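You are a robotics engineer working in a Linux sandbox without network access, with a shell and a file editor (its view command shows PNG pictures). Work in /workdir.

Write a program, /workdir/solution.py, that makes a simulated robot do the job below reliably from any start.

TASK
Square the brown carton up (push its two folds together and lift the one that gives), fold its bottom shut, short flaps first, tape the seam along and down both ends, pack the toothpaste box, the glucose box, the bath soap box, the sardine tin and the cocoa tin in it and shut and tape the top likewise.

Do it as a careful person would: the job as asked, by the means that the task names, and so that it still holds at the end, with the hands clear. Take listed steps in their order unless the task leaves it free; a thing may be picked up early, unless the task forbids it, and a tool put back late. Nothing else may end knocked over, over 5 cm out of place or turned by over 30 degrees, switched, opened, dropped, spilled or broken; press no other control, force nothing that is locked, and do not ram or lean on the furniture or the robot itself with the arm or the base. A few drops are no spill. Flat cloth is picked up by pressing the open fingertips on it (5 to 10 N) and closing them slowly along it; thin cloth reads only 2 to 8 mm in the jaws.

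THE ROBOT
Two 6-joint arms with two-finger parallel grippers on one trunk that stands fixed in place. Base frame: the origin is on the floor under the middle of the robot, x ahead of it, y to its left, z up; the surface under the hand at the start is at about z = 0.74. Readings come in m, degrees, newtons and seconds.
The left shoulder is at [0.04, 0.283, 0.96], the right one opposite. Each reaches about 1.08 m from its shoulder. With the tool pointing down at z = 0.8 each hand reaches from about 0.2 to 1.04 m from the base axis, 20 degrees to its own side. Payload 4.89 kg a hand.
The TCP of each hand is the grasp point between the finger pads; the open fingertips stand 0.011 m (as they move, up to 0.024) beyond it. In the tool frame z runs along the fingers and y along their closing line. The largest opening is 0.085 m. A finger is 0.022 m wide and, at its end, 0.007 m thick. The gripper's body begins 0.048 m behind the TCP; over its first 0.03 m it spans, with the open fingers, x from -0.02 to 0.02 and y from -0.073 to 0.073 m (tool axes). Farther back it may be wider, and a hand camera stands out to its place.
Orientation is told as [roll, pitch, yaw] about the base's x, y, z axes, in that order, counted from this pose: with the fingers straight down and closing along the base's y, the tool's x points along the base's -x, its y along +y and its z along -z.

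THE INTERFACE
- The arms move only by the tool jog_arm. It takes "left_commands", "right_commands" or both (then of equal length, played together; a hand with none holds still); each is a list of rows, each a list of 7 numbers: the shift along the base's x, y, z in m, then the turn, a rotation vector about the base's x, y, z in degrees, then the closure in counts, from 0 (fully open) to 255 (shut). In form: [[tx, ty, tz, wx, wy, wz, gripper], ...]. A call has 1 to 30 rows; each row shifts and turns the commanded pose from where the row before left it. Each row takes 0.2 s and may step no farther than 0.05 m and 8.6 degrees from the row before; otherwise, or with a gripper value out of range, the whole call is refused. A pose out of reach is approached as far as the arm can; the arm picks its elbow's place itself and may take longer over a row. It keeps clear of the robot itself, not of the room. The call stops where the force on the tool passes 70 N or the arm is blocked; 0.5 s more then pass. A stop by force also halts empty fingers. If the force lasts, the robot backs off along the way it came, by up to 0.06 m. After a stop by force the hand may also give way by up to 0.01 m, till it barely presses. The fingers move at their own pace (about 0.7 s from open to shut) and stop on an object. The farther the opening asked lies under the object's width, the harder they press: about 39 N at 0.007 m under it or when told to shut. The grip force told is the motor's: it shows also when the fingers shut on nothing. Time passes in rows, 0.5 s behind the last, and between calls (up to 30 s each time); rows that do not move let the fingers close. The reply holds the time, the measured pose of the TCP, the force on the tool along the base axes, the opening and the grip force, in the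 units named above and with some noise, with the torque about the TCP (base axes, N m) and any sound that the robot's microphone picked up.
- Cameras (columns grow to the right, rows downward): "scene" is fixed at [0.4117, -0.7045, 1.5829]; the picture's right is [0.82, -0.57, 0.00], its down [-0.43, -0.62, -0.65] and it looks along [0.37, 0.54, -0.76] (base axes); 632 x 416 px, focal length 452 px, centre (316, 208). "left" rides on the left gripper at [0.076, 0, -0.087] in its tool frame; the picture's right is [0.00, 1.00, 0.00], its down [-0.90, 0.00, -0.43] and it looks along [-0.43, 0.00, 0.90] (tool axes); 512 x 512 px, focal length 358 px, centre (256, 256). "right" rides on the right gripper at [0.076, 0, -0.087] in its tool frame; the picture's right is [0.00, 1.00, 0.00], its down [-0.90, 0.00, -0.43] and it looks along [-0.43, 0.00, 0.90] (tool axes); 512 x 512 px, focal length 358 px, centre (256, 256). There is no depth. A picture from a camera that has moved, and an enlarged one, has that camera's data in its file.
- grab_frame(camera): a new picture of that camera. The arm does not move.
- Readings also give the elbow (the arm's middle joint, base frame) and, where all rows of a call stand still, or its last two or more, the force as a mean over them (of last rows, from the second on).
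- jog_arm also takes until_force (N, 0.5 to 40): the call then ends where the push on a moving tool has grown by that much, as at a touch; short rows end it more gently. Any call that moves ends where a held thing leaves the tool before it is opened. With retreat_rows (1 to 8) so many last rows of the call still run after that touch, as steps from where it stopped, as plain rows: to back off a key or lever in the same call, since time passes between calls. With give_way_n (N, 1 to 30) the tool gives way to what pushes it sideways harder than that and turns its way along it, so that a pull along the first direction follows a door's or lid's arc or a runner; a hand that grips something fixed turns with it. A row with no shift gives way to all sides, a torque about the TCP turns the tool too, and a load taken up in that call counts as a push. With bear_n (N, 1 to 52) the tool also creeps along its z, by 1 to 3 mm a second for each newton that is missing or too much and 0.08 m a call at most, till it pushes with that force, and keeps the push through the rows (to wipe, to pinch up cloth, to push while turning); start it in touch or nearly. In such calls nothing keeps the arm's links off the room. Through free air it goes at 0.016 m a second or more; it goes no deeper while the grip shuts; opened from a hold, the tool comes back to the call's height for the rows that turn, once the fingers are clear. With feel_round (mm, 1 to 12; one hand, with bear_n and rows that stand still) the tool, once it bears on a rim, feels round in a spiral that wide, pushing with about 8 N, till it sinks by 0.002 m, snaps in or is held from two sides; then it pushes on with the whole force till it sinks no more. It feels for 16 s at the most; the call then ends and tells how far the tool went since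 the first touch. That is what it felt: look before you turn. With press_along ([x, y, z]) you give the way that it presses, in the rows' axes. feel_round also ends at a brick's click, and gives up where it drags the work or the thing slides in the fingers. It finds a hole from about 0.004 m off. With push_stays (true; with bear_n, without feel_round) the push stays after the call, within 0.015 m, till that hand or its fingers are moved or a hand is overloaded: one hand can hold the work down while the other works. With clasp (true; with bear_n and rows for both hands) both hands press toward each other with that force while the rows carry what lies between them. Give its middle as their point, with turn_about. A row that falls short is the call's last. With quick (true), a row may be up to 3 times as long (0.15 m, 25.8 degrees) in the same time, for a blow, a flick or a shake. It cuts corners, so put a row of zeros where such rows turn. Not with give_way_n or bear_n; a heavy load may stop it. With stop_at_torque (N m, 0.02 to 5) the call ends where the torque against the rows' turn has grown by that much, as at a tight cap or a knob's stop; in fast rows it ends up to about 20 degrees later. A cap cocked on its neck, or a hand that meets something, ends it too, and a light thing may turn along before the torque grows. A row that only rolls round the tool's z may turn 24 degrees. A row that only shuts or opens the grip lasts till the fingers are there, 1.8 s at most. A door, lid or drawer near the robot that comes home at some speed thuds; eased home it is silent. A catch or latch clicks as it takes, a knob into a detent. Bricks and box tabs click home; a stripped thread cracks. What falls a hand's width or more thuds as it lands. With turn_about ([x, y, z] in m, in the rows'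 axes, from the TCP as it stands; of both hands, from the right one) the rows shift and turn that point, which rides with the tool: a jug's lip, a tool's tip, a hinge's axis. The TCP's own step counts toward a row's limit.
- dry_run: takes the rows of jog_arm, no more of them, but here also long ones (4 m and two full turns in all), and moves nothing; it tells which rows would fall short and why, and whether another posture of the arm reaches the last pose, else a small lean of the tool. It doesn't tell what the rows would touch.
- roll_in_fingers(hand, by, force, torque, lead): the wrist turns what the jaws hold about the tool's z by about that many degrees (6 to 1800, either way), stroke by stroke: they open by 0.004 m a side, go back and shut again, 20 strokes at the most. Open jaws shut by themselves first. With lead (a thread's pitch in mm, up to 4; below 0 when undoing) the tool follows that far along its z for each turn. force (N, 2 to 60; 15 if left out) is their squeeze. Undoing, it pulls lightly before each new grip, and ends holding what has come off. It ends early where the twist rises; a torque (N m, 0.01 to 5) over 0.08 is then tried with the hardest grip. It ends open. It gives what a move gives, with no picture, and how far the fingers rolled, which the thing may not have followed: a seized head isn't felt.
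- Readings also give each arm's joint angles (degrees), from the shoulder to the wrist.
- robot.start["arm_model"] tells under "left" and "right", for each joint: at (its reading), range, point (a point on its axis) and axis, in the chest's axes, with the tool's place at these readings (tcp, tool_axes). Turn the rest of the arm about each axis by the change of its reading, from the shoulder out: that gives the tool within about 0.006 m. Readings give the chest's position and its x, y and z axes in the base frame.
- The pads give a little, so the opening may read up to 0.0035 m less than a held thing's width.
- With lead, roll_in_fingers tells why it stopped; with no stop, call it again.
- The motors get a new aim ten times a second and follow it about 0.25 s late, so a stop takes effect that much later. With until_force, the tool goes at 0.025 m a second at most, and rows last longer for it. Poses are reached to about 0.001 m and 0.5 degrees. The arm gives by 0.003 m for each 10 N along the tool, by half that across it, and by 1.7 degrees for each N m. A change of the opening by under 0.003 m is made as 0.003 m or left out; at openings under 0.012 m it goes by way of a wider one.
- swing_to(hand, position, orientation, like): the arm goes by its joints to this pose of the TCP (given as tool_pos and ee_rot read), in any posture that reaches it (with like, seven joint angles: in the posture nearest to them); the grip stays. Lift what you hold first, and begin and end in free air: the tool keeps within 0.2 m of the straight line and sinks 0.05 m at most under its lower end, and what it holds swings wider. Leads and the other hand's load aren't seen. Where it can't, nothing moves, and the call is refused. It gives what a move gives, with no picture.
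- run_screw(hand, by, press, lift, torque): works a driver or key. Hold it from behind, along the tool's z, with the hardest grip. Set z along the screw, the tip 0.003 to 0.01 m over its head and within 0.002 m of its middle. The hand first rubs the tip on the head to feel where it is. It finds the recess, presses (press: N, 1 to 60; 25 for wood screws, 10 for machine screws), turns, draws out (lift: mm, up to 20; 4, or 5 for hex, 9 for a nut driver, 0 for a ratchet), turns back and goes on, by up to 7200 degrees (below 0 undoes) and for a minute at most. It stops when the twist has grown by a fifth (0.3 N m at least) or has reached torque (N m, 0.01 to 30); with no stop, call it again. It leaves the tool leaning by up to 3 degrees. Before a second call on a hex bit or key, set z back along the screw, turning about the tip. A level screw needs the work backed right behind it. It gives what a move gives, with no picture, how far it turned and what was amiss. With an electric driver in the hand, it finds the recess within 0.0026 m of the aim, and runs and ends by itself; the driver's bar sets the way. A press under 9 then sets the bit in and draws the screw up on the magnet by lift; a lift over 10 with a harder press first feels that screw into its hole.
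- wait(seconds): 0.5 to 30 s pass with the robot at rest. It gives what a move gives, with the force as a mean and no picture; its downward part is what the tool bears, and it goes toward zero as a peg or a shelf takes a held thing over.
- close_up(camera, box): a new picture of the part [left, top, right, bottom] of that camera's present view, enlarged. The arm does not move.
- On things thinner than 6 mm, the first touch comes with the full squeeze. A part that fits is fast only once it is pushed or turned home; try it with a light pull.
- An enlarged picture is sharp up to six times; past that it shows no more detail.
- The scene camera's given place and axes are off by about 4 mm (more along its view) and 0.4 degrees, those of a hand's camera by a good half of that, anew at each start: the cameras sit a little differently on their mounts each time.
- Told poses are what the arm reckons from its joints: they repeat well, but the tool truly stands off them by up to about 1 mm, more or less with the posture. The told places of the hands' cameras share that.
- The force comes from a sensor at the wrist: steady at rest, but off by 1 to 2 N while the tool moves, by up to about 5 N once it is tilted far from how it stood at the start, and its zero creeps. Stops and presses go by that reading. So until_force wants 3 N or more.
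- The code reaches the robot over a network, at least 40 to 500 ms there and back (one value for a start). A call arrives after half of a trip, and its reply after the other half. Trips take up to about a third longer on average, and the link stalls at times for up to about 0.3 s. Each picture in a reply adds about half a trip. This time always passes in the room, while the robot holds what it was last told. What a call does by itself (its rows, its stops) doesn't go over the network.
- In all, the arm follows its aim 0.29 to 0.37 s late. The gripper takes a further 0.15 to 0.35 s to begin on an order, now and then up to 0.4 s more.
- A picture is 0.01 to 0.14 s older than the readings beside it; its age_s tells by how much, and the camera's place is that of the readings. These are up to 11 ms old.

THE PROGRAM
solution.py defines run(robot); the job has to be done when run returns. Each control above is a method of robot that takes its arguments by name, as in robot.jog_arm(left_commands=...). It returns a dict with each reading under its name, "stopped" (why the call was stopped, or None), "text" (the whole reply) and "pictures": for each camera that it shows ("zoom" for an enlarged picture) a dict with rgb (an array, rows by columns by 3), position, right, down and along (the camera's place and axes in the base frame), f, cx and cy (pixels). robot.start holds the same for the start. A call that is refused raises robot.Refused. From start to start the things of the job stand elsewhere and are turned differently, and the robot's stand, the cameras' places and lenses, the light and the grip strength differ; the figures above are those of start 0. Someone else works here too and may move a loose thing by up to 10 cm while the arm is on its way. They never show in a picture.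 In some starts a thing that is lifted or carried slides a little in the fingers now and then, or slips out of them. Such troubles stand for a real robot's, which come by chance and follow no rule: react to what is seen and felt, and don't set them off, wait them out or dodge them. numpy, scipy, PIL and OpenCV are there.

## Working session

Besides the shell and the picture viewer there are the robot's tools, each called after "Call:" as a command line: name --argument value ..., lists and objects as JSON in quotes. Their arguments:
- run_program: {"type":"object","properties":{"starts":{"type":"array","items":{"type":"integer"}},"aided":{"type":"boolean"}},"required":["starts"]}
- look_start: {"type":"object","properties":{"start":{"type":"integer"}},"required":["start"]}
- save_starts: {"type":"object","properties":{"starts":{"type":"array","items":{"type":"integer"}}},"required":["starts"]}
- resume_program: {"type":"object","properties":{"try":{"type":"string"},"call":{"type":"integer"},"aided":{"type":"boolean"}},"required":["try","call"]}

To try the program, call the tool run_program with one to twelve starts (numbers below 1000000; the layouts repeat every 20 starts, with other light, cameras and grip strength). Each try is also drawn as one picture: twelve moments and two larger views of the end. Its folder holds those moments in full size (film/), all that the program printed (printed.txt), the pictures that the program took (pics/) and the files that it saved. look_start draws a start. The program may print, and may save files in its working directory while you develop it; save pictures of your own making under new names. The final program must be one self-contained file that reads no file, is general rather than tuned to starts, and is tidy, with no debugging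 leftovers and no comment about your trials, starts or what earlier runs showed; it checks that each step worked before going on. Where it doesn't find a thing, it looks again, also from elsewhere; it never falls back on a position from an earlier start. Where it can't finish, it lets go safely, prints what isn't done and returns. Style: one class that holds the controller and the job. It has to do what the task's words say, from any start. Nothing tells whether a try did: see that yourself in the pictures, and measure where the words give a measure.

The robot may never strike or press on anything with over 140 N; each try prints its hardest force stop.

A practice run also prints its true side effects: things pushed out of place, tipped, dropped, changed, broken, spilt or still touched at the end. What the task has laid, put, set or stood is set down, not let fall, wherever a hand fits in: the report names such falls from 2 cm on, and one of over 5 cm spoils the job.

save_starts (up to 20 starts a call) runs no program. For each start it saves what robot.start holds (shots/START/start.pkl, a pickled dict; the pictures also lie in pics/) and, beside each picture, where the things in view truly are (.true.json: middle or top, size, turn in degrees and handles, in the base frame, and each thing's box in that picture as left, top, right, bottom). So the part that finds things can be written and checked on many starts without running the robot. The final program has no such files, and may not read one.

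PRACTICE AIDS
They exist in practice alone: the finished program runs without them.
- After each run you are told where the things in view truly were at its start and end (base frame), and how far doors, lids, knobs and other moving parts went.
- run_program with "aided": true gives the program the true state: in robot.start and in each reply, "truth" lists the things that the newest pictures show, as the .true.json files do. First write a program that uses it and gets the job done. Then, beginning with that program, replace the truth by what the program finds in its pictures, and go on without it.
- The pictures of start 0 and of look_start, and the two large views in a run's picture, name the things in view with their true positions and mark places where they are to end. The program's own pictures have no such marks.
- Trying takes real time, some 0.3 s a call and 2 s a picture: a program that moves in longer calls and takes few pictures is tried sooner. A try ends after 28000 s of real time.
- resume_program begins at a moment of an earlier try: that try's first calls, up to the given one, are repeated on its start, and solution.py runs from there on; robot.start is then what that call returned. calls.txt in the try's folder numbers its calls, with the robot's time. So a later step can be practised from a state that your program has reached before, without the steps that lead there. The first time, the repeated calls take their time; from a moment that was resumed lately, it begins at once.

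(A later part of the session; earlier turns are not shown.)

View /workdir/tmp/m.png

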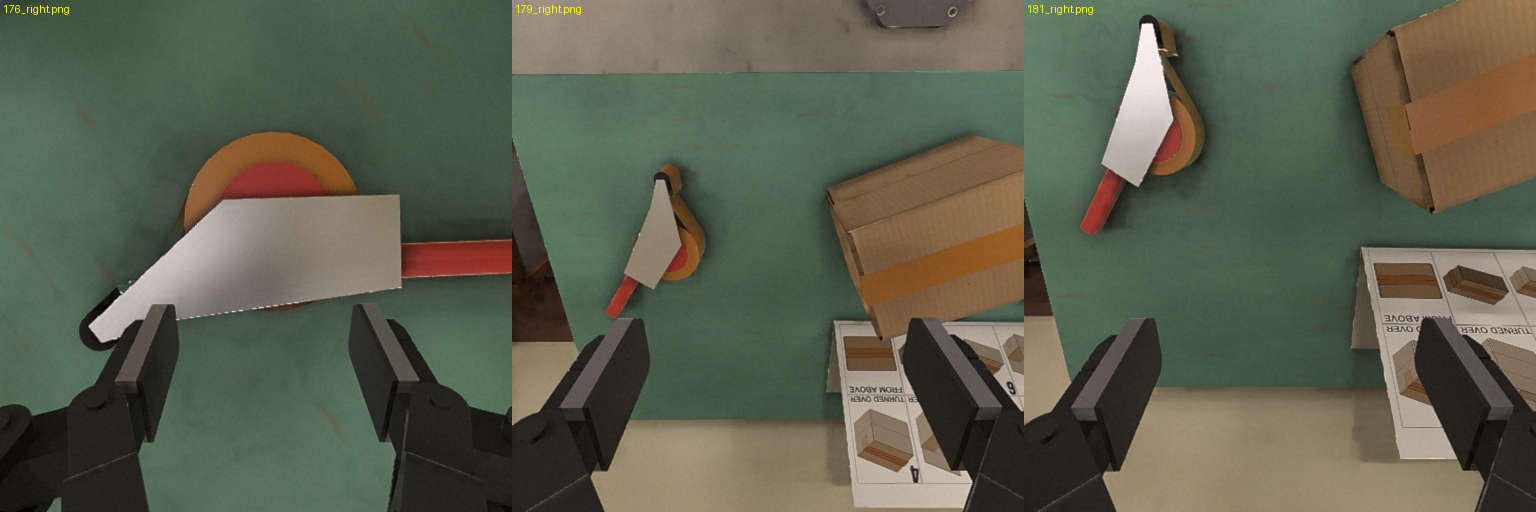

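```bash
cd /workdir && ls && wc -l src/*.py
```

```text
__pycache__
data.py
dev.py
e1.py
e10.py
e11.py
e12.py
e2.py
e3.py
e4.py
e5.py
e6.py
e7.py
e8.py
e9.py
flaps.py
gaps.py
geo.py
ik.py
kin.py
layouts.py
lg.sh
lib.py
main.py
mk.sh
mock.py
mock2.py
mont.py
pics
res.py
rundata.py
runs
shots
show.sh
sm.sh
solution.py
src
src_v1
src_v2
src_v3
start0
sub.py
tmp
vis.py
x_full.py
  163 src/a_head.py
  207 src/b_vision.py
  119 src/c_motion.py
  122 src/d_look.py
  199 src/e_carton.py
  162 src/f_tape.py
  253 src/g_goods.py
  108 src/h_job.py
    2 src/z_run.py
 1335 total
```

```bash
cd /workdir && cat src/a_head.py src/b_vision.py
```

```text
"""Square up a flat carton, tape its bottom, pack five goods in it and tape its top.

The carton's own axes are u (across the seam, away from the robot) and v (along the seam, to the left).
A place is (x, y, yaw) on the table. A tool pose is (position, rotation, opening).
"""
import contextlib
import re

import cv2
import numpy as np
from scipy import ndimage, optimize
from scipy.spatial import cKDTree
from scipy.spatial.transform import Rotation

X, Y, Z = np.eye(3)
TABLE = 0.74

# Robot
SIDE = {"left": 1, "right": -1}
ARM_BASE = {"left": np.array([0.06, 0.42]), "right": np.array([0.06, -0.42])}
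LOWEST_HEADING = -205.0
OPEN, SHUT = 0.085, 0.0
PAD_MIDDLE = 0.014
TRAVEL_HEIGHT = 1.08
STIFFNESS = 3000.0
# Where a hand looks over the table from: x, height and lean
LOOKOUTS = ((0.45, 1.24, 0), (0.68, 1.2, 5), (0.54, 1.14, 0), (0.75, 1.12, 5))
LOOKOUT_Y = {"left": 0.11, "right": -0.45}
CAMERA_IN_TOOL = {"position": np.array([0.076, 0, -0.087]), "right": Y,
                  "down": np.array([-0.902, 0, -0.431]), "along": np.array([-0.431, 0, 0.902])}

# Carton: half sizes between the middles of the walls, and heights over the table
HALF_U, HALF_V, CARD = 0.087, 0.122, 0.0035
FLAT_U, FLAT_V = 0.136, 0.205
HINGE = {"bottom": 0.187, "top": 0.104}
FLOOR, CEILING = 0.007, 0.098
HEIGHT = {"flat": 0.009, "lying": 0.177, "bottom open": 0.270, "bottom shut": 0.186,
          "lying taped": 0.177, "top open": 0.187, "top shut": 0.103}
WALL_MIDDLE = {"lying": 0.089, "bottom": 0.136, "top": 0.054}
SPRUNG_BACK = 37.0
WORK_YAW = 20.0

# Goods in packing order: size, u of the middle in the carton, and the v to try in turn
GOODS = {
    "toothpaste box": ((0.150, 0.040, 0.034), 0.0, (-0.026, 0.046)),
    "glucose box": ((0.095, 0.050, 0.040), 0.021, (0.046, -0.026)),
    "bath soap box": ((0.085, 0.052, 0.033), 0.021, (-0.024, 0.046, -0.046)),
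    "sardine tin": ((0.104, 0.056, 0.027), 0.021, (0.047, -0.024, -0.046)),
    "cocoa tin": ((0.054, 0.054, 0.044), 0.0, (-0.084, -0.089, 0.0)),
}
ROUND = "cocoa tin"
HAND_U = 0.021
# Heights of a good's underside while it is carried
CARRY_HEIGHT, OVER_RIM = 0.062, 0.222

# Tape gun lying on its side: x runs from the handle to the roller, z up from the table
GUN = "tape gun"
GUN_GRIP = np.array([-0.036, -0.0145, 0.028])
GUN_NOSE = np.array([0.155, -0.048, 0.0])
GUN_ROLLER = np.array([0.1415, -0.048, 0.029])
GUN_HUB = np.array([0.0365, 0.011, 0.053])
ROLLER_RADIUS, ROLL_RADIUS, HUB_RADIUS, HANDLE_WIDTH = 0.012, 0.054, 0.037, 0.022
TAPE_DOWN = 0.057
# The gun is carried nose down by this angle, so that its weight twists it less in the fingers
HANGING = 36.0


def turn(axis, degrees):
    return Rotation.from_rotvec(np.asarray(axis, float) * degrees, degrees=True).as_matrix()


def down(heading):
    """Tool rotation with the fingers straight down; at heading 0 the camera is on the robot's side."""
    return turn(Z, heading) @ np.diag([-1.0, 1.0, -1.0])


GUN_TO_TOOL = turn(Y, -25) @ down(180)


def wrap(degrees, period=360.0):
    return (degrees + period / 2) % period - period / 2


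def lean_and_heading(rotation):
    """Splits a tool rotation into a level rotation vector and a heading that the wrist can turn to."""
    axis = np.cross(-Z, rotation[:, 2])
    sine = np.linalg.norm(axis)
    lean = axis / max(sine, 1e-9) * np.degrees(np.arctan2(sine, -rotation[2, 2]))
    upright = turn(lean, -1.0) @ rotation
    heading = np.degrees(np.arctan2(-upright[1, 0], -upright[0, 0]))
    return np.array([lean[0], lean[1], (heading - LOWEST_HEADING) % 360 + LOWEST_HEADING])


def tip_length(opening):
    """How far the fingertips stand beyond the TCP."""
    return 0.011 + 0.0498 * (np.sqrt(1 - ((opening / 2 - 0.0045) / 0.0572) ** 2) - 0.747)


def touching(rotation, opening, point, normal, finger=0, gap=0.002):
    """The pose with one fingertip (1 or -1) or both (0) just off a surface at that point."""
    edges = (finger * opening / 2, finger * (opening / 2 + 0.007)) if finger else (-opening / 2, opening / 2)
    corners = np.array([[x, y, tip_length(opening)] for x in (-0.011, 0.011) for y in edges]) @ rotation.T
    middle = corners.mean(0)
    return point - middle + normal * (gap - ((corners - middle) @ normal).min()), rotation, opening


def shifted(pose, shift, opening=None):
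    return pose[0] + shift, pose[1], pose[2] if opening is None else opening


def backed(pose, distance, opening=None):
    return shifted(pose, -distance * pose[1][:, 2], opening)


def on_table(place, points):
    """Base coordinates of points given in the axes of a thing at that place."""
    return np.asarray(points, float) @ turn(Z, place[2]).T + [place[0], place[1], TABLE]


def rectangle(half_u, half_v, spacing=0.008):
    u = np.linspace(-half_u, half_u, int(2 * half_u / spacing) + 2)
    v = np.linspace(-half_v, half_v, int(2 * half_v / spacing) + 2)
    return np.array([(a, b, 0.0) for a in u for b in v if abs(a) == half_u or abs(b) == half_v])


def circle(centre, radius, count=24):
    angles = np.linspace(0, 2 * np.pi, count, endpoint=False)
    return np.asarray(centre, float) + radius * np.column_stack([np.cos(angles), np.sin(angles), 0 * angles])


def size_of(name, on_side):
    length, width, height = GOODS[name][0]
    return (length, height, width) if on_side else (length, width, height)


def footprint(name, on_side):
    """Points round a good or the tape gun, in its own axes."""
    if name == GUN:
        return np.vstack([circle(GUN_HUB, ROLL_RADIUS), circle(GUN_ROLLER, ROLLER_RADIUS, 8),
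                          rectangle(0.07, 0.011) + [-0.085, -0.0145, 0], rectangle(0.03, 0.02) + [0.1, -0.03, 0]])
    length, width, _ = size_of(name, on_side)
    return circle((0, 0, 0), width / 2) if name == ROUND and not on_side else rectangle(length / 2, width / 2)


def room(points, place, half_u, half_v, middle_u=0.0):
    """Least distance from the points to a rectangle at that place; below 0 if one lies in it."""
    if not len(points):
        return 1.0
    cosine, sine = np.cos(np.radians(place[2])), np.sin(np.radians(place[2]))
    x, y = points[:, 0] - place[0], points[:, 1] - place[1]
    u, v = np.abs(cosine * x + sine * y - middle_u) - half_u, np.abs(cosine * y - sine * x) - half_v
    return (np.hypot(np.maximum(u, 0), np.maximum(v, 0)) + np.minimum(np.maximum(u, v), 0)).min()


def reach(hand, point):
    return np.linalg.norm(np.asarray(point)[:2] - ARM_BASE[hand])


def apart(first, second, period=180.0):
    """How far two places differ, with a turn counted at 0.1 m from the middle."""
    return np.hypot(*(first[:2] - second[:2])) + 0.1 * abs(np.radians(wrap(first[2] - second[2], period)))


# Colours as (log R/G, log B/G), in the light that gives the table its listed colour
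HUES = {
    "table": [(-0.33, -0.12), (-0.25, -0.11)],
    "white": [(-0.03, 0.0), (0.04, -0.1), (-0.13, 0.05)],
    "card": [(0.19, -0.27), (0.24, -0.36)],
    "tape": [(0.34, -0.6)],
    "orange": [(0.5, -0.9), (0.55, -1.3)],
    "pink": [(0.22, 0.13), (0.45, 0.2), (0.9, 0.45)],
    "red": [(0.8, -0.07)],
    "blue": [(-0.3, 0.16), (-0.7, 0.27), (-1.3, 0.33)],
    "gold": [(0.02, -0.27), (0.1, -0.5)],
    "green": [(-0.3, -0.5)],
}
COLOURS = [*HUES, "dark"]
# What each thing shows: first the colour that gives it away, then its other colours
LOOKS = {
    "sardine tin": ("gold", "blue", "white"),
    "glucose box": ("orange", "white", "tape"),
    "cocoa tin": ("white",),
    "bath soap box": ("pink", "red"),
    "toothpaste box": ("blue", "white"),
    GUN: ("red",),
    "carton": ("card", "tape"),
}
# Matches from which a thing is taken for certain, and under which it counts as not seen
CERTAIN, UNSEEN = 0.85, 0.55


def colour_map(rgb):
    """The index in COLOURS of every pixel, after balancing the picture on the table."""
    logs = np.log(cv2.GaussianBlur(rgb.astype(np.float32), (0, 0), 0.7) + 4)
    hue = np.stack([logs[..., 0] - logs[..., 1], logs[..., 2] - logs[..., 1]], -1)
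    light = logs.mean(-1)
    table = (hue[..., 0] < -0.17) & (np.abs(hue[..., 1] + 0.12) < 0.14) & (light > 3.8)
    level = 4.6
    if table.mean() > 0.02:
        hue += HUES["table"][0] - np.median(hue[table], axis=0)
        level = np.median(light[table])
    index, samples = zip(*[(i, sample) for i, name in enumerate(HUES) for sample in HUES[name]])
    colours = np.array(index, np.uint8)[cKDTree(samples).query(hue)[1]]
    neutral = np.isin(colours, [COLOURS.index(name) for name in ("white", "gold")])
    colours[(light < level - 1.1) | (neutral & (light < level - 0.45))] = COLOURS.index("dark")
    return colours


def read_view(picture, opening):
    """A hand camera's picture with its colours; the hand's own fingers count as dark."""
    view = dict(picture, colours=colour_map(picture["rgb"]))
    for side in (1, -1):
        finger = [(x, side * (opening / 2 + y), z) for x in (-0.0125, 0.0125)
                  for y, z in ((-0.001, -0.03), (-0.001, tip_length(opening) + 0.001), (0.009, tip_length(opening) + 0.001),
                               (0.016, 0.005), (0.035, -0.035))]
        outline = pixels(dict(view, **CAMERA_IN_TOOL), finger).astype(np.int32)
        cv2.fillConvexPoly(view["colours"], cv2.convexHull(outline), COLOURS.index("dark"))
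    return view


def showing(view, *names):
    return np.isin(view["colours"], [COLOURS.index(name) for name in names])


def pixels(view, points):
    """Where points fall in a picture, as (column, row) indices."""
    local = (np.asarray(points) - view["position"]) @ np.column_stack([view["right"], view["down"], view["along"]])
    return view["f"] * local[..., :2] / np.maximum(local[..., 2:], 0.01) + [view["cx"] - 0.5, view["cy"] - 0.5]


def sample(image, spots, outside=None):
    """Values of an image at (column, row) spots; beyond its border those of the border, or the given value."""
    mode = {"mode": "nearest"} if outside is None else {"cval": outside}
    return ndimage.map_coordinates(image, [spots[..., 1], spots[..., 0]], order=1, output=float, **mode)


def table_grid(height, spacing=0.005):
    x, y = np.meshgrid(np.arange(0.2, 1.25, spacing), np.arange(-1.0, 0.7, spacing), indexing="ij")
    return np.stack([x, y, np.full(x.shape, TABLE + height)], -1)


def block(half_u, half_v, bottom, top):
    return np.array([(u, v, z) for u in (-half_u, half_u) for v in (-half_v, half_v) for z in (bottom, top)])


def appearance(name, on_side):
    """A thing's colours, and the convex parts that show them as corner points in its own axes."""
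    colours = LOOKS[name]
    if name == GUN:
        return colours, [circle(GUN_HUB, HUB_RADIUS), block(0.066, 0.0105, 0.016, 0.043) + [-0.0865, -0.0145, 0]]
    length, width, height = GOODS[name][0]
    points = block(length / 2, width / 2, 0, height)
    if name.endswith("tin"):
        radius = width / 2 if name == ROUND else 0.016
        corners = block(length / 2 - radius, width / 2 - radius, 0 if on_side else height, height)
        points = np.vstack([circle(corner, radius) for corner in np.unique(corners, axis=0)])
        colours = ("green", *colours) if on_side else colours
    return colours, [points[:, [0, 2, 1]] + [0, -height / 2, width / 2] if on_side else points]


def carton_shape(stage):
    """The carton's corner points in its own axes; the flaps are a little narrower than their walls."""
    height = HEIGHT[stage]
    if stage == "flat":
        return np.vstack([block(FLAT_U, FLAT_V - 0.006, 0, height), block(0.05, FLAT_V - 0.002, 0, height)])
    if stage.startswith("lying"):
        points = np.vstack([block(FLAT_U - 0.001, HALF_V - 0.006, 0, height), block(FLAT_U - 0.004, HALF_V, 0.006, height - 0.006)])
        return np.minimum(points, [0.05, 1, 1]) if stage == "lying taped" else points
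    return np.vstack([block(HALF_U, HALF_V - 0.006, 0.002, height), block(HALF_U - 0.006, HALF_V, 0.002, height - 0.003)])


def silhouette(view, part):
    corners = pixels(view, part)
    return corners[cv2.convexHull(corners.astype(np.float32), returnPoints=False)[:, 0]]


def own_pixels(view, colours):
    """1 where a picture shows these colours or small print within them, nan where it is dark, else 0."""
    own = showing(view, *colours)
    own |= ndimage.binary_closing(own, np.ones((3, 3)))
    patches = ndimage.label(~own)[0]
    own |= (np.bincount(patches.ravel()) < 600)[patches]
    return np.where(own, 1.0, np.where(showing(view, "dark"), np.nan, 0.0))


def row_sums(own):
    """Running sums along the rows of a score that is 1 on own pixels, 0 on dark ones and -1 on the rest."""
    score = cv2.GaussianBlur(np.nan_to_num(2 * own - 1), (0, 0), 2.0)
    return np.cumsum(score, axis=1) - score / 2


def cover(view, sums, part):
    """The summed score within the silhouette of a convex part."""
    hull = silhouette(view, part)
    top, bottom = np.clip([hull[:, 1].min(), hull[:, 1].max()], 0, len(sums) - 1)
    if bottom - top < 1 or hull[:, 0].max() < 0 or hull[:, 0].min() > sums.shape[1]:
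        return 0.0
    rows = top + (np.arange(160) + 0.5) * (bottom - top) / 160
    hull = np.roll(hull, -hull[:, 1].argmin(), 0)
    lowest = hull[:, 1].argmax()
    chains = hull[:lowest + 1], np.vstack([hull[:1], hull[:lowest - 1:-1]])
    right, left = (np.column_stack([np.interp(rows, chain[:, 1], chain[:, 0]), rows]) for chain in chains)
    return (sample(sums, right) - sample(sums, left)).mean() * (bottom - top)


def match(views, owns, parts):
    """Up to 1: how much of the visible silhouette has own pixels just inside it and none just outside."""
    contrast, length = [], []
    for view, own in zip(views, owns):
        for part in parts:
            hull = silhouette(view, part)
            edges = np.roll(hull, -1, 0) - hull
            spots = hull + edges * np.linspace(0.05, 0.95, 10)[:, None, None]
            sizes = np.maximum(np.linalg.norm(edges, axis=1, keepdims=True), 1e-6)
            distance = np.linalg.norm(part.mean(0) - view["position"])
            band = max(4.0, (0.0035 + 0.016 * np.ptp(part, axis=0).max()) * view["f"] / distance)
            outward = band * edges[:, ::-1] * [1, -1] / sizes
            contrast.append((sample(own, spots - outward, np.nan) - np.nan_to_num(sample(own, spots + outward, np.nan))).ravel())
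            length.append(np.tile(sizes[:, 0] * distance, 10))
    contrast, length = np.concatenate(contrast), np.concatenate(length)
    seen = np.isfinite(contrast)
    return contrast[seen] @ length[seen] / max(length[seen].sum(), 0.5 * length.sum() / len(views))


def fit(views, colours, parts_at, starts, scale):
    """The values that best lay the parts over these colours, and how well they match.

    Each start is a list of guesses, of which the best is refined.
    """
    owns = [own_pixels(view, colours) for view in views]
    sums = [row_sums(own) for own in owns]

    def loss(values):
        return -sum(cover(view, running, part) for part in parts_at(values) for view, running in zip(views, sums))

    found = [(np.zeros(len(scale)), 0.0)]
    for guesses in starts:
        values = min(guesses, key=loss)
        for size in (1.0, 0.3):
            simplex = values + size * np.vstack([np.zeros(len(scale)), np.diag(scale)])
            values = optimize.minimize(loss, values, method="Nelder-Mead",
                                       options={"initial_simplex": simplex, "xatol": 0.1, "fatol": 0.3}).x
        found.append((values, match(views, owns, parts_at(values))))
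        if found[-1][1] > CERTAIN:
            break
    return max(found, key=lambda result: result[1])


def locate(views, colours, parts, size, where, hint=None):
    """Finds a thing where a patch of its first colour, about that wide, shows; gives its place and match."""
    grid = table_grid(parts[0][:, 2].max())
    density = 0.0
    for view in views:
        shown = sample(showing(view, colours[0]), pixels(view, grid), 0) * where(grid)
        density = np.maximum(density, ndimage.gaussian_filter(shown, size / 0.015) - ndimage.gaussian_filter(shown, size / 0.006))
    peaks = (density == ndimage.maximum_filter(density, int(size / 0.005))) & (density > 0.05)
    starts = [[np.array([*(seed - turn(Z, yaw) @ parts[0].mean(0))[:2], yaw]) for yaw in range(-180, 180, 15)]
              for seed in grid[peaks][np.argsort(-density[peaks])][:6]]
    return fit(views, colours, lambda place: [on_table(place, part) for part in parts],
               starts if hint is None else [[hint]] + starts, (0.01, 0.01, 8))


def tape_contrast(view, carton, points):
    """How much yellower the carton is at these points of the seam's plane than to both sides of them."""
    logs = np.log(cv2.GaussianBlur(view["rgb"].astype(np.float32), (0, 0), 1.5) + 4)
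    on, off = ([sample(logs[..., 0] - logs[..., 2], pixels(view, on_table(carton, points + side * u * X))) for side in (1, -1)]
               for u in (0.011, 0.045))
    return np.mean(on, axis=0) - np.mean(off, axis=0)
```

```bash
cd /workdir && cat src/c_motion.py src/d_look.py
```

```text
class CartonPacker:
    """The controller and the job. A step that cannot go on raises RuntimeError."""

    def __init__(self, robot):
        self.robot = robot
        self.reading = dict(robot.start)
        self.aim = {hand: (*self.measured(hand), OPEN) for hand in SIDE}
        self.sounds = ""
        self.near_edge = self.left_edge = None
        self.fixed = np.zeros((0, 2))
        self.places = {}
        self.on_side = dict.fromkeys([GUN, *GOODS], False)
        self.stage, self.carton, self.work_place = "flat", None, None
        self.hinge, self.creased = None, set()
        self.taken = {}
        self.gun_home = self.hub_at_grasp = None
        self.sag = 0.0

    # ---------------------------------------------------------------- arms

    def measured(self, hand):
        rotation = Rotation.from_euler("xyz", self.reading[hand + "_ee_rot"], degrees=True).as_matrix()
        return np.array(self.reading[hand + "_tool_pos"]), rotation @ down(0)

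    def force(self, hand):
        return np.array(self.reading[hand + "_wrist_force"])

    def width(self, hand):
        return self.reading[hand + "_grip_width"]

    def rows(self, ways, step, sweep):
        """Rows for jog_arm that take the hands through their poses together, and the pose that each leads to."""
        rows, leads_to = {hand: [] for hand in ways}, []
        last = {hand: self.aim[hand] for hand in ways}
        for index, goals in enumerate(zip(*ways.values())):
            legs = {hand: (last[hand][0], lean_and_heading(last[hand][1]), goal[0], lean_and_heading(goal[1]))
                    for hand, goal in zip(ways, goals)}
            count = max(max(np.linalg.norm(end - start) / step,
                            (np.hypot(*(turned - turning)[:2]) + abs(turned[2] - turning[2])) / sweep)
                        for start, turning, end, turned in legs.values())
            count = max(1, int(np.ceil(count - 1e-6)))
            leads_to += [index] * count
            for hand, goal in zip(ways, goals):
                start, turning, end, turned = legs[hand]
                closure = int(np.interp(goal[2], [0, 0.02, 0.038, OPEN], [255, 200, 140, 0]))
                rotation = last[hand][1]
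                for angles in np.linspace(turning, turned, count + 1)[1:]:
                    following = turn([angles[0], angles[1], 0], 1.0) @ down(angles[2])
                    twist = Rotation.from_matrix(following @ rotation.T).as_rotvec(degrees=True)
                    rows[hand].append([*map(float, (end - start) / count), *map(float, twist), closure])
                    rotation = following
                last[hand] = goal
        return rows, leads_to

    def move(self, ways, step=0.045, sweep=8.4, guard=None):
        """Takes each hand through its list of poses. With a guard (N), tells whether it ended at a touch."""
        rows, leads_to = self.rows(ways, step, sweep)
        options = {"until_force": guard} if guard else {}
        gripping = [hand for hand in SIDE if self.aim[hand][2] == SHUT and self.width(hand) > 0.0015]
        for first in range(0, len(leads_to), 30):
            reply = self.robot.jog_arm(**{hand + "_commands": rows[hand][first:first + 30] for hand in rows}, **options)
            self.reading.update(reply)
            self.sounds += " ".join(re.findall(r"heard:.*", reply["text"]))
            stop = reply["stopped"] or ""
            if not stop and "out of reach" not in reply["text"]:
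                continue
            row = re.search(r"row (\d+)", stop)
            index = leads_to[min(first + int(row[1]), len(leads_to)) - 1] if row else -1
            for hand in SIDE if stop else ways:
                self.aim[hand] = (*self.measured(hand), ways[hand][index][2] if hand in ways else self.aim[hand][2])
            if guard and "as much as was asked" in stop:
                return True
            if "left the tool" in stop and not any(hand + " hand" in stop for hand in gripping):
                return self.move({hand: way[index:] for hand, way in ways.items()}, step, sweep, guard)
            short = max(map(float, re.findall(r"short by ([\d.]+) m", reply["text"])), default=1.0)
            if not stop and short < 0.01 and first + 30 >= len(leads_to):
                return False
            raise RuntimeError(stop or "a pose is out of reach")
        self.aim.update({hand: ways[hand][-1] for hand in ways})
        return False

    def fly(self, ways, **pace):
        """A move that ends in free air, where the aims are set right by the readings."""
        self.move(ways, **pace)
        for hand in ways:
            self.aim[hand] = (*self.measured(hand), self.aim[hand][2])

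    def travel(self, goals, height=TRAVEL_HEIGHT):
        """Up to that height, across and down to a pose in free air; straight there if the hand is all but there."""
        ways = {}
        for hand, goal in goals.items():
            start = self.aim[hand]
            near = np.linalg.norm(goal[0] - start[0]) + 0.1 * np.linalg.norm(goal[1] - start[1]) < 0.04
            ways[hand] = [goal if near else shifted(pose, Z * max(0.0, height - pose[0][2])) for pose in (start, goal)] + [goal]
        self.fly(ways)

    def set_opening(self, hand, opening):
        self.taken.pop(hand, None)
        self.move({hand: [shifted(self.aim[hand], 0, opening)]})

    def press(self, directions, force, farthest, rest=None):
        """Steps the hands along their directions till each pushes with that force; gives the ways gone."""
        rest = rest or {hand: self.force(hand) for hand in directions}
        gone = dict.fromkeys(directions, 0.0)
        while max(gone.values()) < farthest:
            missing = {hand: force - (rest[hand] - self.force(hand)) @ way for hand, way in directions.items()}
            if max(missing.values()) < 0.15 * force:
                return gone
            steps = {hand: float(np.clip(missing[hand] / STIFFNESS, 0.0, 0.004)) for hand in directions}
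            self.move({hand: [shifted(self.aim[hand], steps[hand] * way)] for hand, way in directions.items()})
            gone = {hand: gone[hand] + steps[hand] for hand in gone}
        raise RuntimeError("nothing is where a hand should press")

    def park(self, *hands):
        self.travel({hand: (np.array([0.45, 0.35 if hand == "left" else -0.62, TRAVEL_HEIGHT]), down(0), OPEN)
                     for hand in hands})

    def picture(self, camera):
        return read_view(self.robot.grab_frame(camera=camera)["pictures"][camera], self.width(camera))

    # ---------------------------------------------------------------- looking

    def on_the_table(self, grid):
        return (grid[..., 0] > self.near_edge) & (grid[..., 1] < self.left_edge) & (grid[..., 0] < self.near_edge + 0.7)

    def in_the_carton(self, grid):
        local = np.abs((grid - self.at(0, 0, 0)) @ self.axes())
        return (local[..., 0] < HALF_U) & (local[..., 1] < HALF_V)

    def look_over(self, hands, x, height, lean):
        self.travel({hand: (np.array([x, LOOKOUT_Y[hand], height]), turn(Y, lean) @ down(0), OPEN) for hand in hands})
        return [self.picture(hand) for hand in hands]

    def sighting(self, name, views, where, base=0.0):
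        """The match, the place and whether it lies on its side, of a thing whose underside is that high."""
        found = []
        for on_side in (False, True):
            colours, parts = appearance(name, on_side)
            place, quality = locate(views, colours, [part + base * Z for part in parts], 0.05, where, self.places.get(name))
            found.append((quality * bool(where(on_table(place, [0, 0, 0]))), place, on_side))
            if name == GUN or found[-1][0] > 0.94:
                break
        return max(found, key=lambda result: result[0] - 0.06 * result[2])

    def note(self, name, sighting):
        if sighting[0] < UNSEEN:
            raise RuntimeError(f"the {name} is not seen")
        _, self.places[name], self.on_side[name] = sighting

    def find_thing(self, name, hand):
        self.note(name, self.sighting(name, [self.picture(hand)], self.on_the_table))

    def seek(self, name, hand):
        """Looks for a lost thing from one lookout after another, and for a good in the open carton too."""
        sightings = []
        for lookout in LOOKOUTS:
            sightings.append(self.sighting(name, self.look_over([hand], *lookout), self.on_the_table))
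            if sightings[-1][0] > CERTAIN:
                break
        best = max(sightings, key=lambda result: result[0])
        if best[0] < CERTAIN and name in GOODS:
            self.travel({hand: (self.at(0.02, 0.03, 0.28), down(self.carton[2]), OPEN)}, height=1.02)
            views = [self.picture(hand)]
            if max(self.sighting(name, views, self.in_the_carton, FLOOR + base)[0] for base in (0, 0.035)) > max(best[0], 0.5):
                del self.places[name]
                return
        self.note(name, best)

    def survey(self, lookouts):
        """Finds the table's edges, the flat carton, the tape gun, the goods and whatever else stands there."""
        views = [view for lookout in lookouts for view in self.look_over(SIDE, *lookout)]
        grid = table_grid(0.0)
        free = np.max([sample(showing(view, "table"), pixels(view, grid), 0) for view in views], axis=0) > 0.5
        free = ndimage.binary_opening(free, iterations=2)
        if (free.sum(0) > 30).sum() < 60:
            raise RuntimeError("the table is not seen")
        self.near_edge = grid[np.argmax(free.sum(1) > 60), 0, 0]
        self.left_edge = grid[0, np.flatnonzero(free.sum(0) > 30)[-1], 1]
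        if self.see_carton(views, ["flat"]) < UNSEEN:
            raise RuntimeError("the carton is not seen")
        known = [on_table(self.carton, block(FLAT_U, FLAT_V, 0.002, 0.011))]
        for name in (GUN, *GOODS):
            self.note(name, self.sighting(name, views, self.on_the_table))
            rim = footprint(name, self.on_side[name]) * [1, 1, 0]
            known.append(on_table(self.places[name], np.vstack([rim, rim + Z * (0.058 if name == GUN else self.size(name)[2])])))
        for view in views:
            bare = showing(view, "table").astype(np.uint8)
            for points in known:
                cv2.fillConvexPoly(bare, cv2.convexHull(pixels(view, points).astype(np.int32)), 1)
            free |= sample(bare, pixels(view, grid), 0) > 0.5
        right_edge = grid[0, np.argmax(free.sum(0) > 30), 1]
        taken = ndimage.binary_opening(~free & self.on_the_table(grid) & (grid[..., 1] > right_edge), iterations=2)
        self.fixed = grid[taken & ~ndimage.binary_erosion(taken, iterations=2)][:, :2]

    def see_carton(self, views, stages):
        """Notes at which of these stages the carton is seen, and where; gives the match."""
        found = []
        for stage in stages:
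            found.append((*locate(views, LOOKS["carton"], [carton_shape(stage)], 0.2, self.on_the_table, self.carton), stage))
            if found[-1][1] > CERTAIN:
                break
        place, quality, stage = max(found, key=lambda result: result[1])
        if quality > 0.35:
            self.stage, self.carton = stage, np.array([place[0], place[1], wrap(place[2], 180)])
        return quality

    def viewpoint(self, hand, out, height):
        return self.at(0, SIDE[hand] * out, height), self.side_rotation(hand, 20), OPEN

    def find_carton(self, *stages):
        """Looks at the carton from both its ends, and again from higher up if in doubt; gives the pictures."""
        height = max(HEIGHT[stage] for stage in stages)
        near = (0.17, 0.2) if stages == ("flat",) else (0.22, height + 0.11)
        for out, over, enough in ((*near, 0.75), (0.22, height + 0.2, 0.35)):
            self.travel({hand: self.viewpoint(hand, out, over) for hand in SIDE}, height=TABLE + max(0.18, height + 0.08))
            views = [self.picture(hand) for hand in SIDE]
            if self.see_carton(views, stages) > enough:
                return views
        raise RuntimeError(f"the carton is not seen {stages[0]}")

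    def watch_carton(self, stage, out, height):
        """Makes sure with the right hand's camera alone that the carton is at that stage, and finds it."""
        self.travel({"right": self.viewpoint("right", out, height)}, height=0)
        if self.see_carton([self.picture("right")], [stage]) < 0.7:
            raise RuntimeError(f"the carton is not seen with its {stage}")

    def taped(self, views):
        """Whether the pictures from both ends show tape all along the seam and down each end wall."""
        seam = np.array([(0, v, self.hinge) for v in np.linspace(-0.11, 0.11, 12)])
        along = np.max([tape_contrast(view, self.carton, seam) for view in views], axis=0)
        walls = [tape_contrast(view, self.carton, np.array([(0, side * HALF_V, self.hinge - z) for z in (0.012, 0.025, 0.038)]))
                 for view, side in zip(views, SIDE.values())]
        return min(along.min(), np.min(walls)) > 0.12

    def hub_offset(self):
        """How far the hub of the tape roll is from where it belongs in the right hand."""
        origin, gun = self.held_gun()
        disc = origin + circle(GUN_HUB, HUB_RADIUS, 48) @ gun.T
        offset, quality = fit([self.picture("right")], ("red", "pink"), lambda shift: [disc + gun @ shift],
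                              [[np.zeros(3)]], (0.004, 0.004, 0.004))
        return offset if quality > 0.3 else np.ones(3)
```

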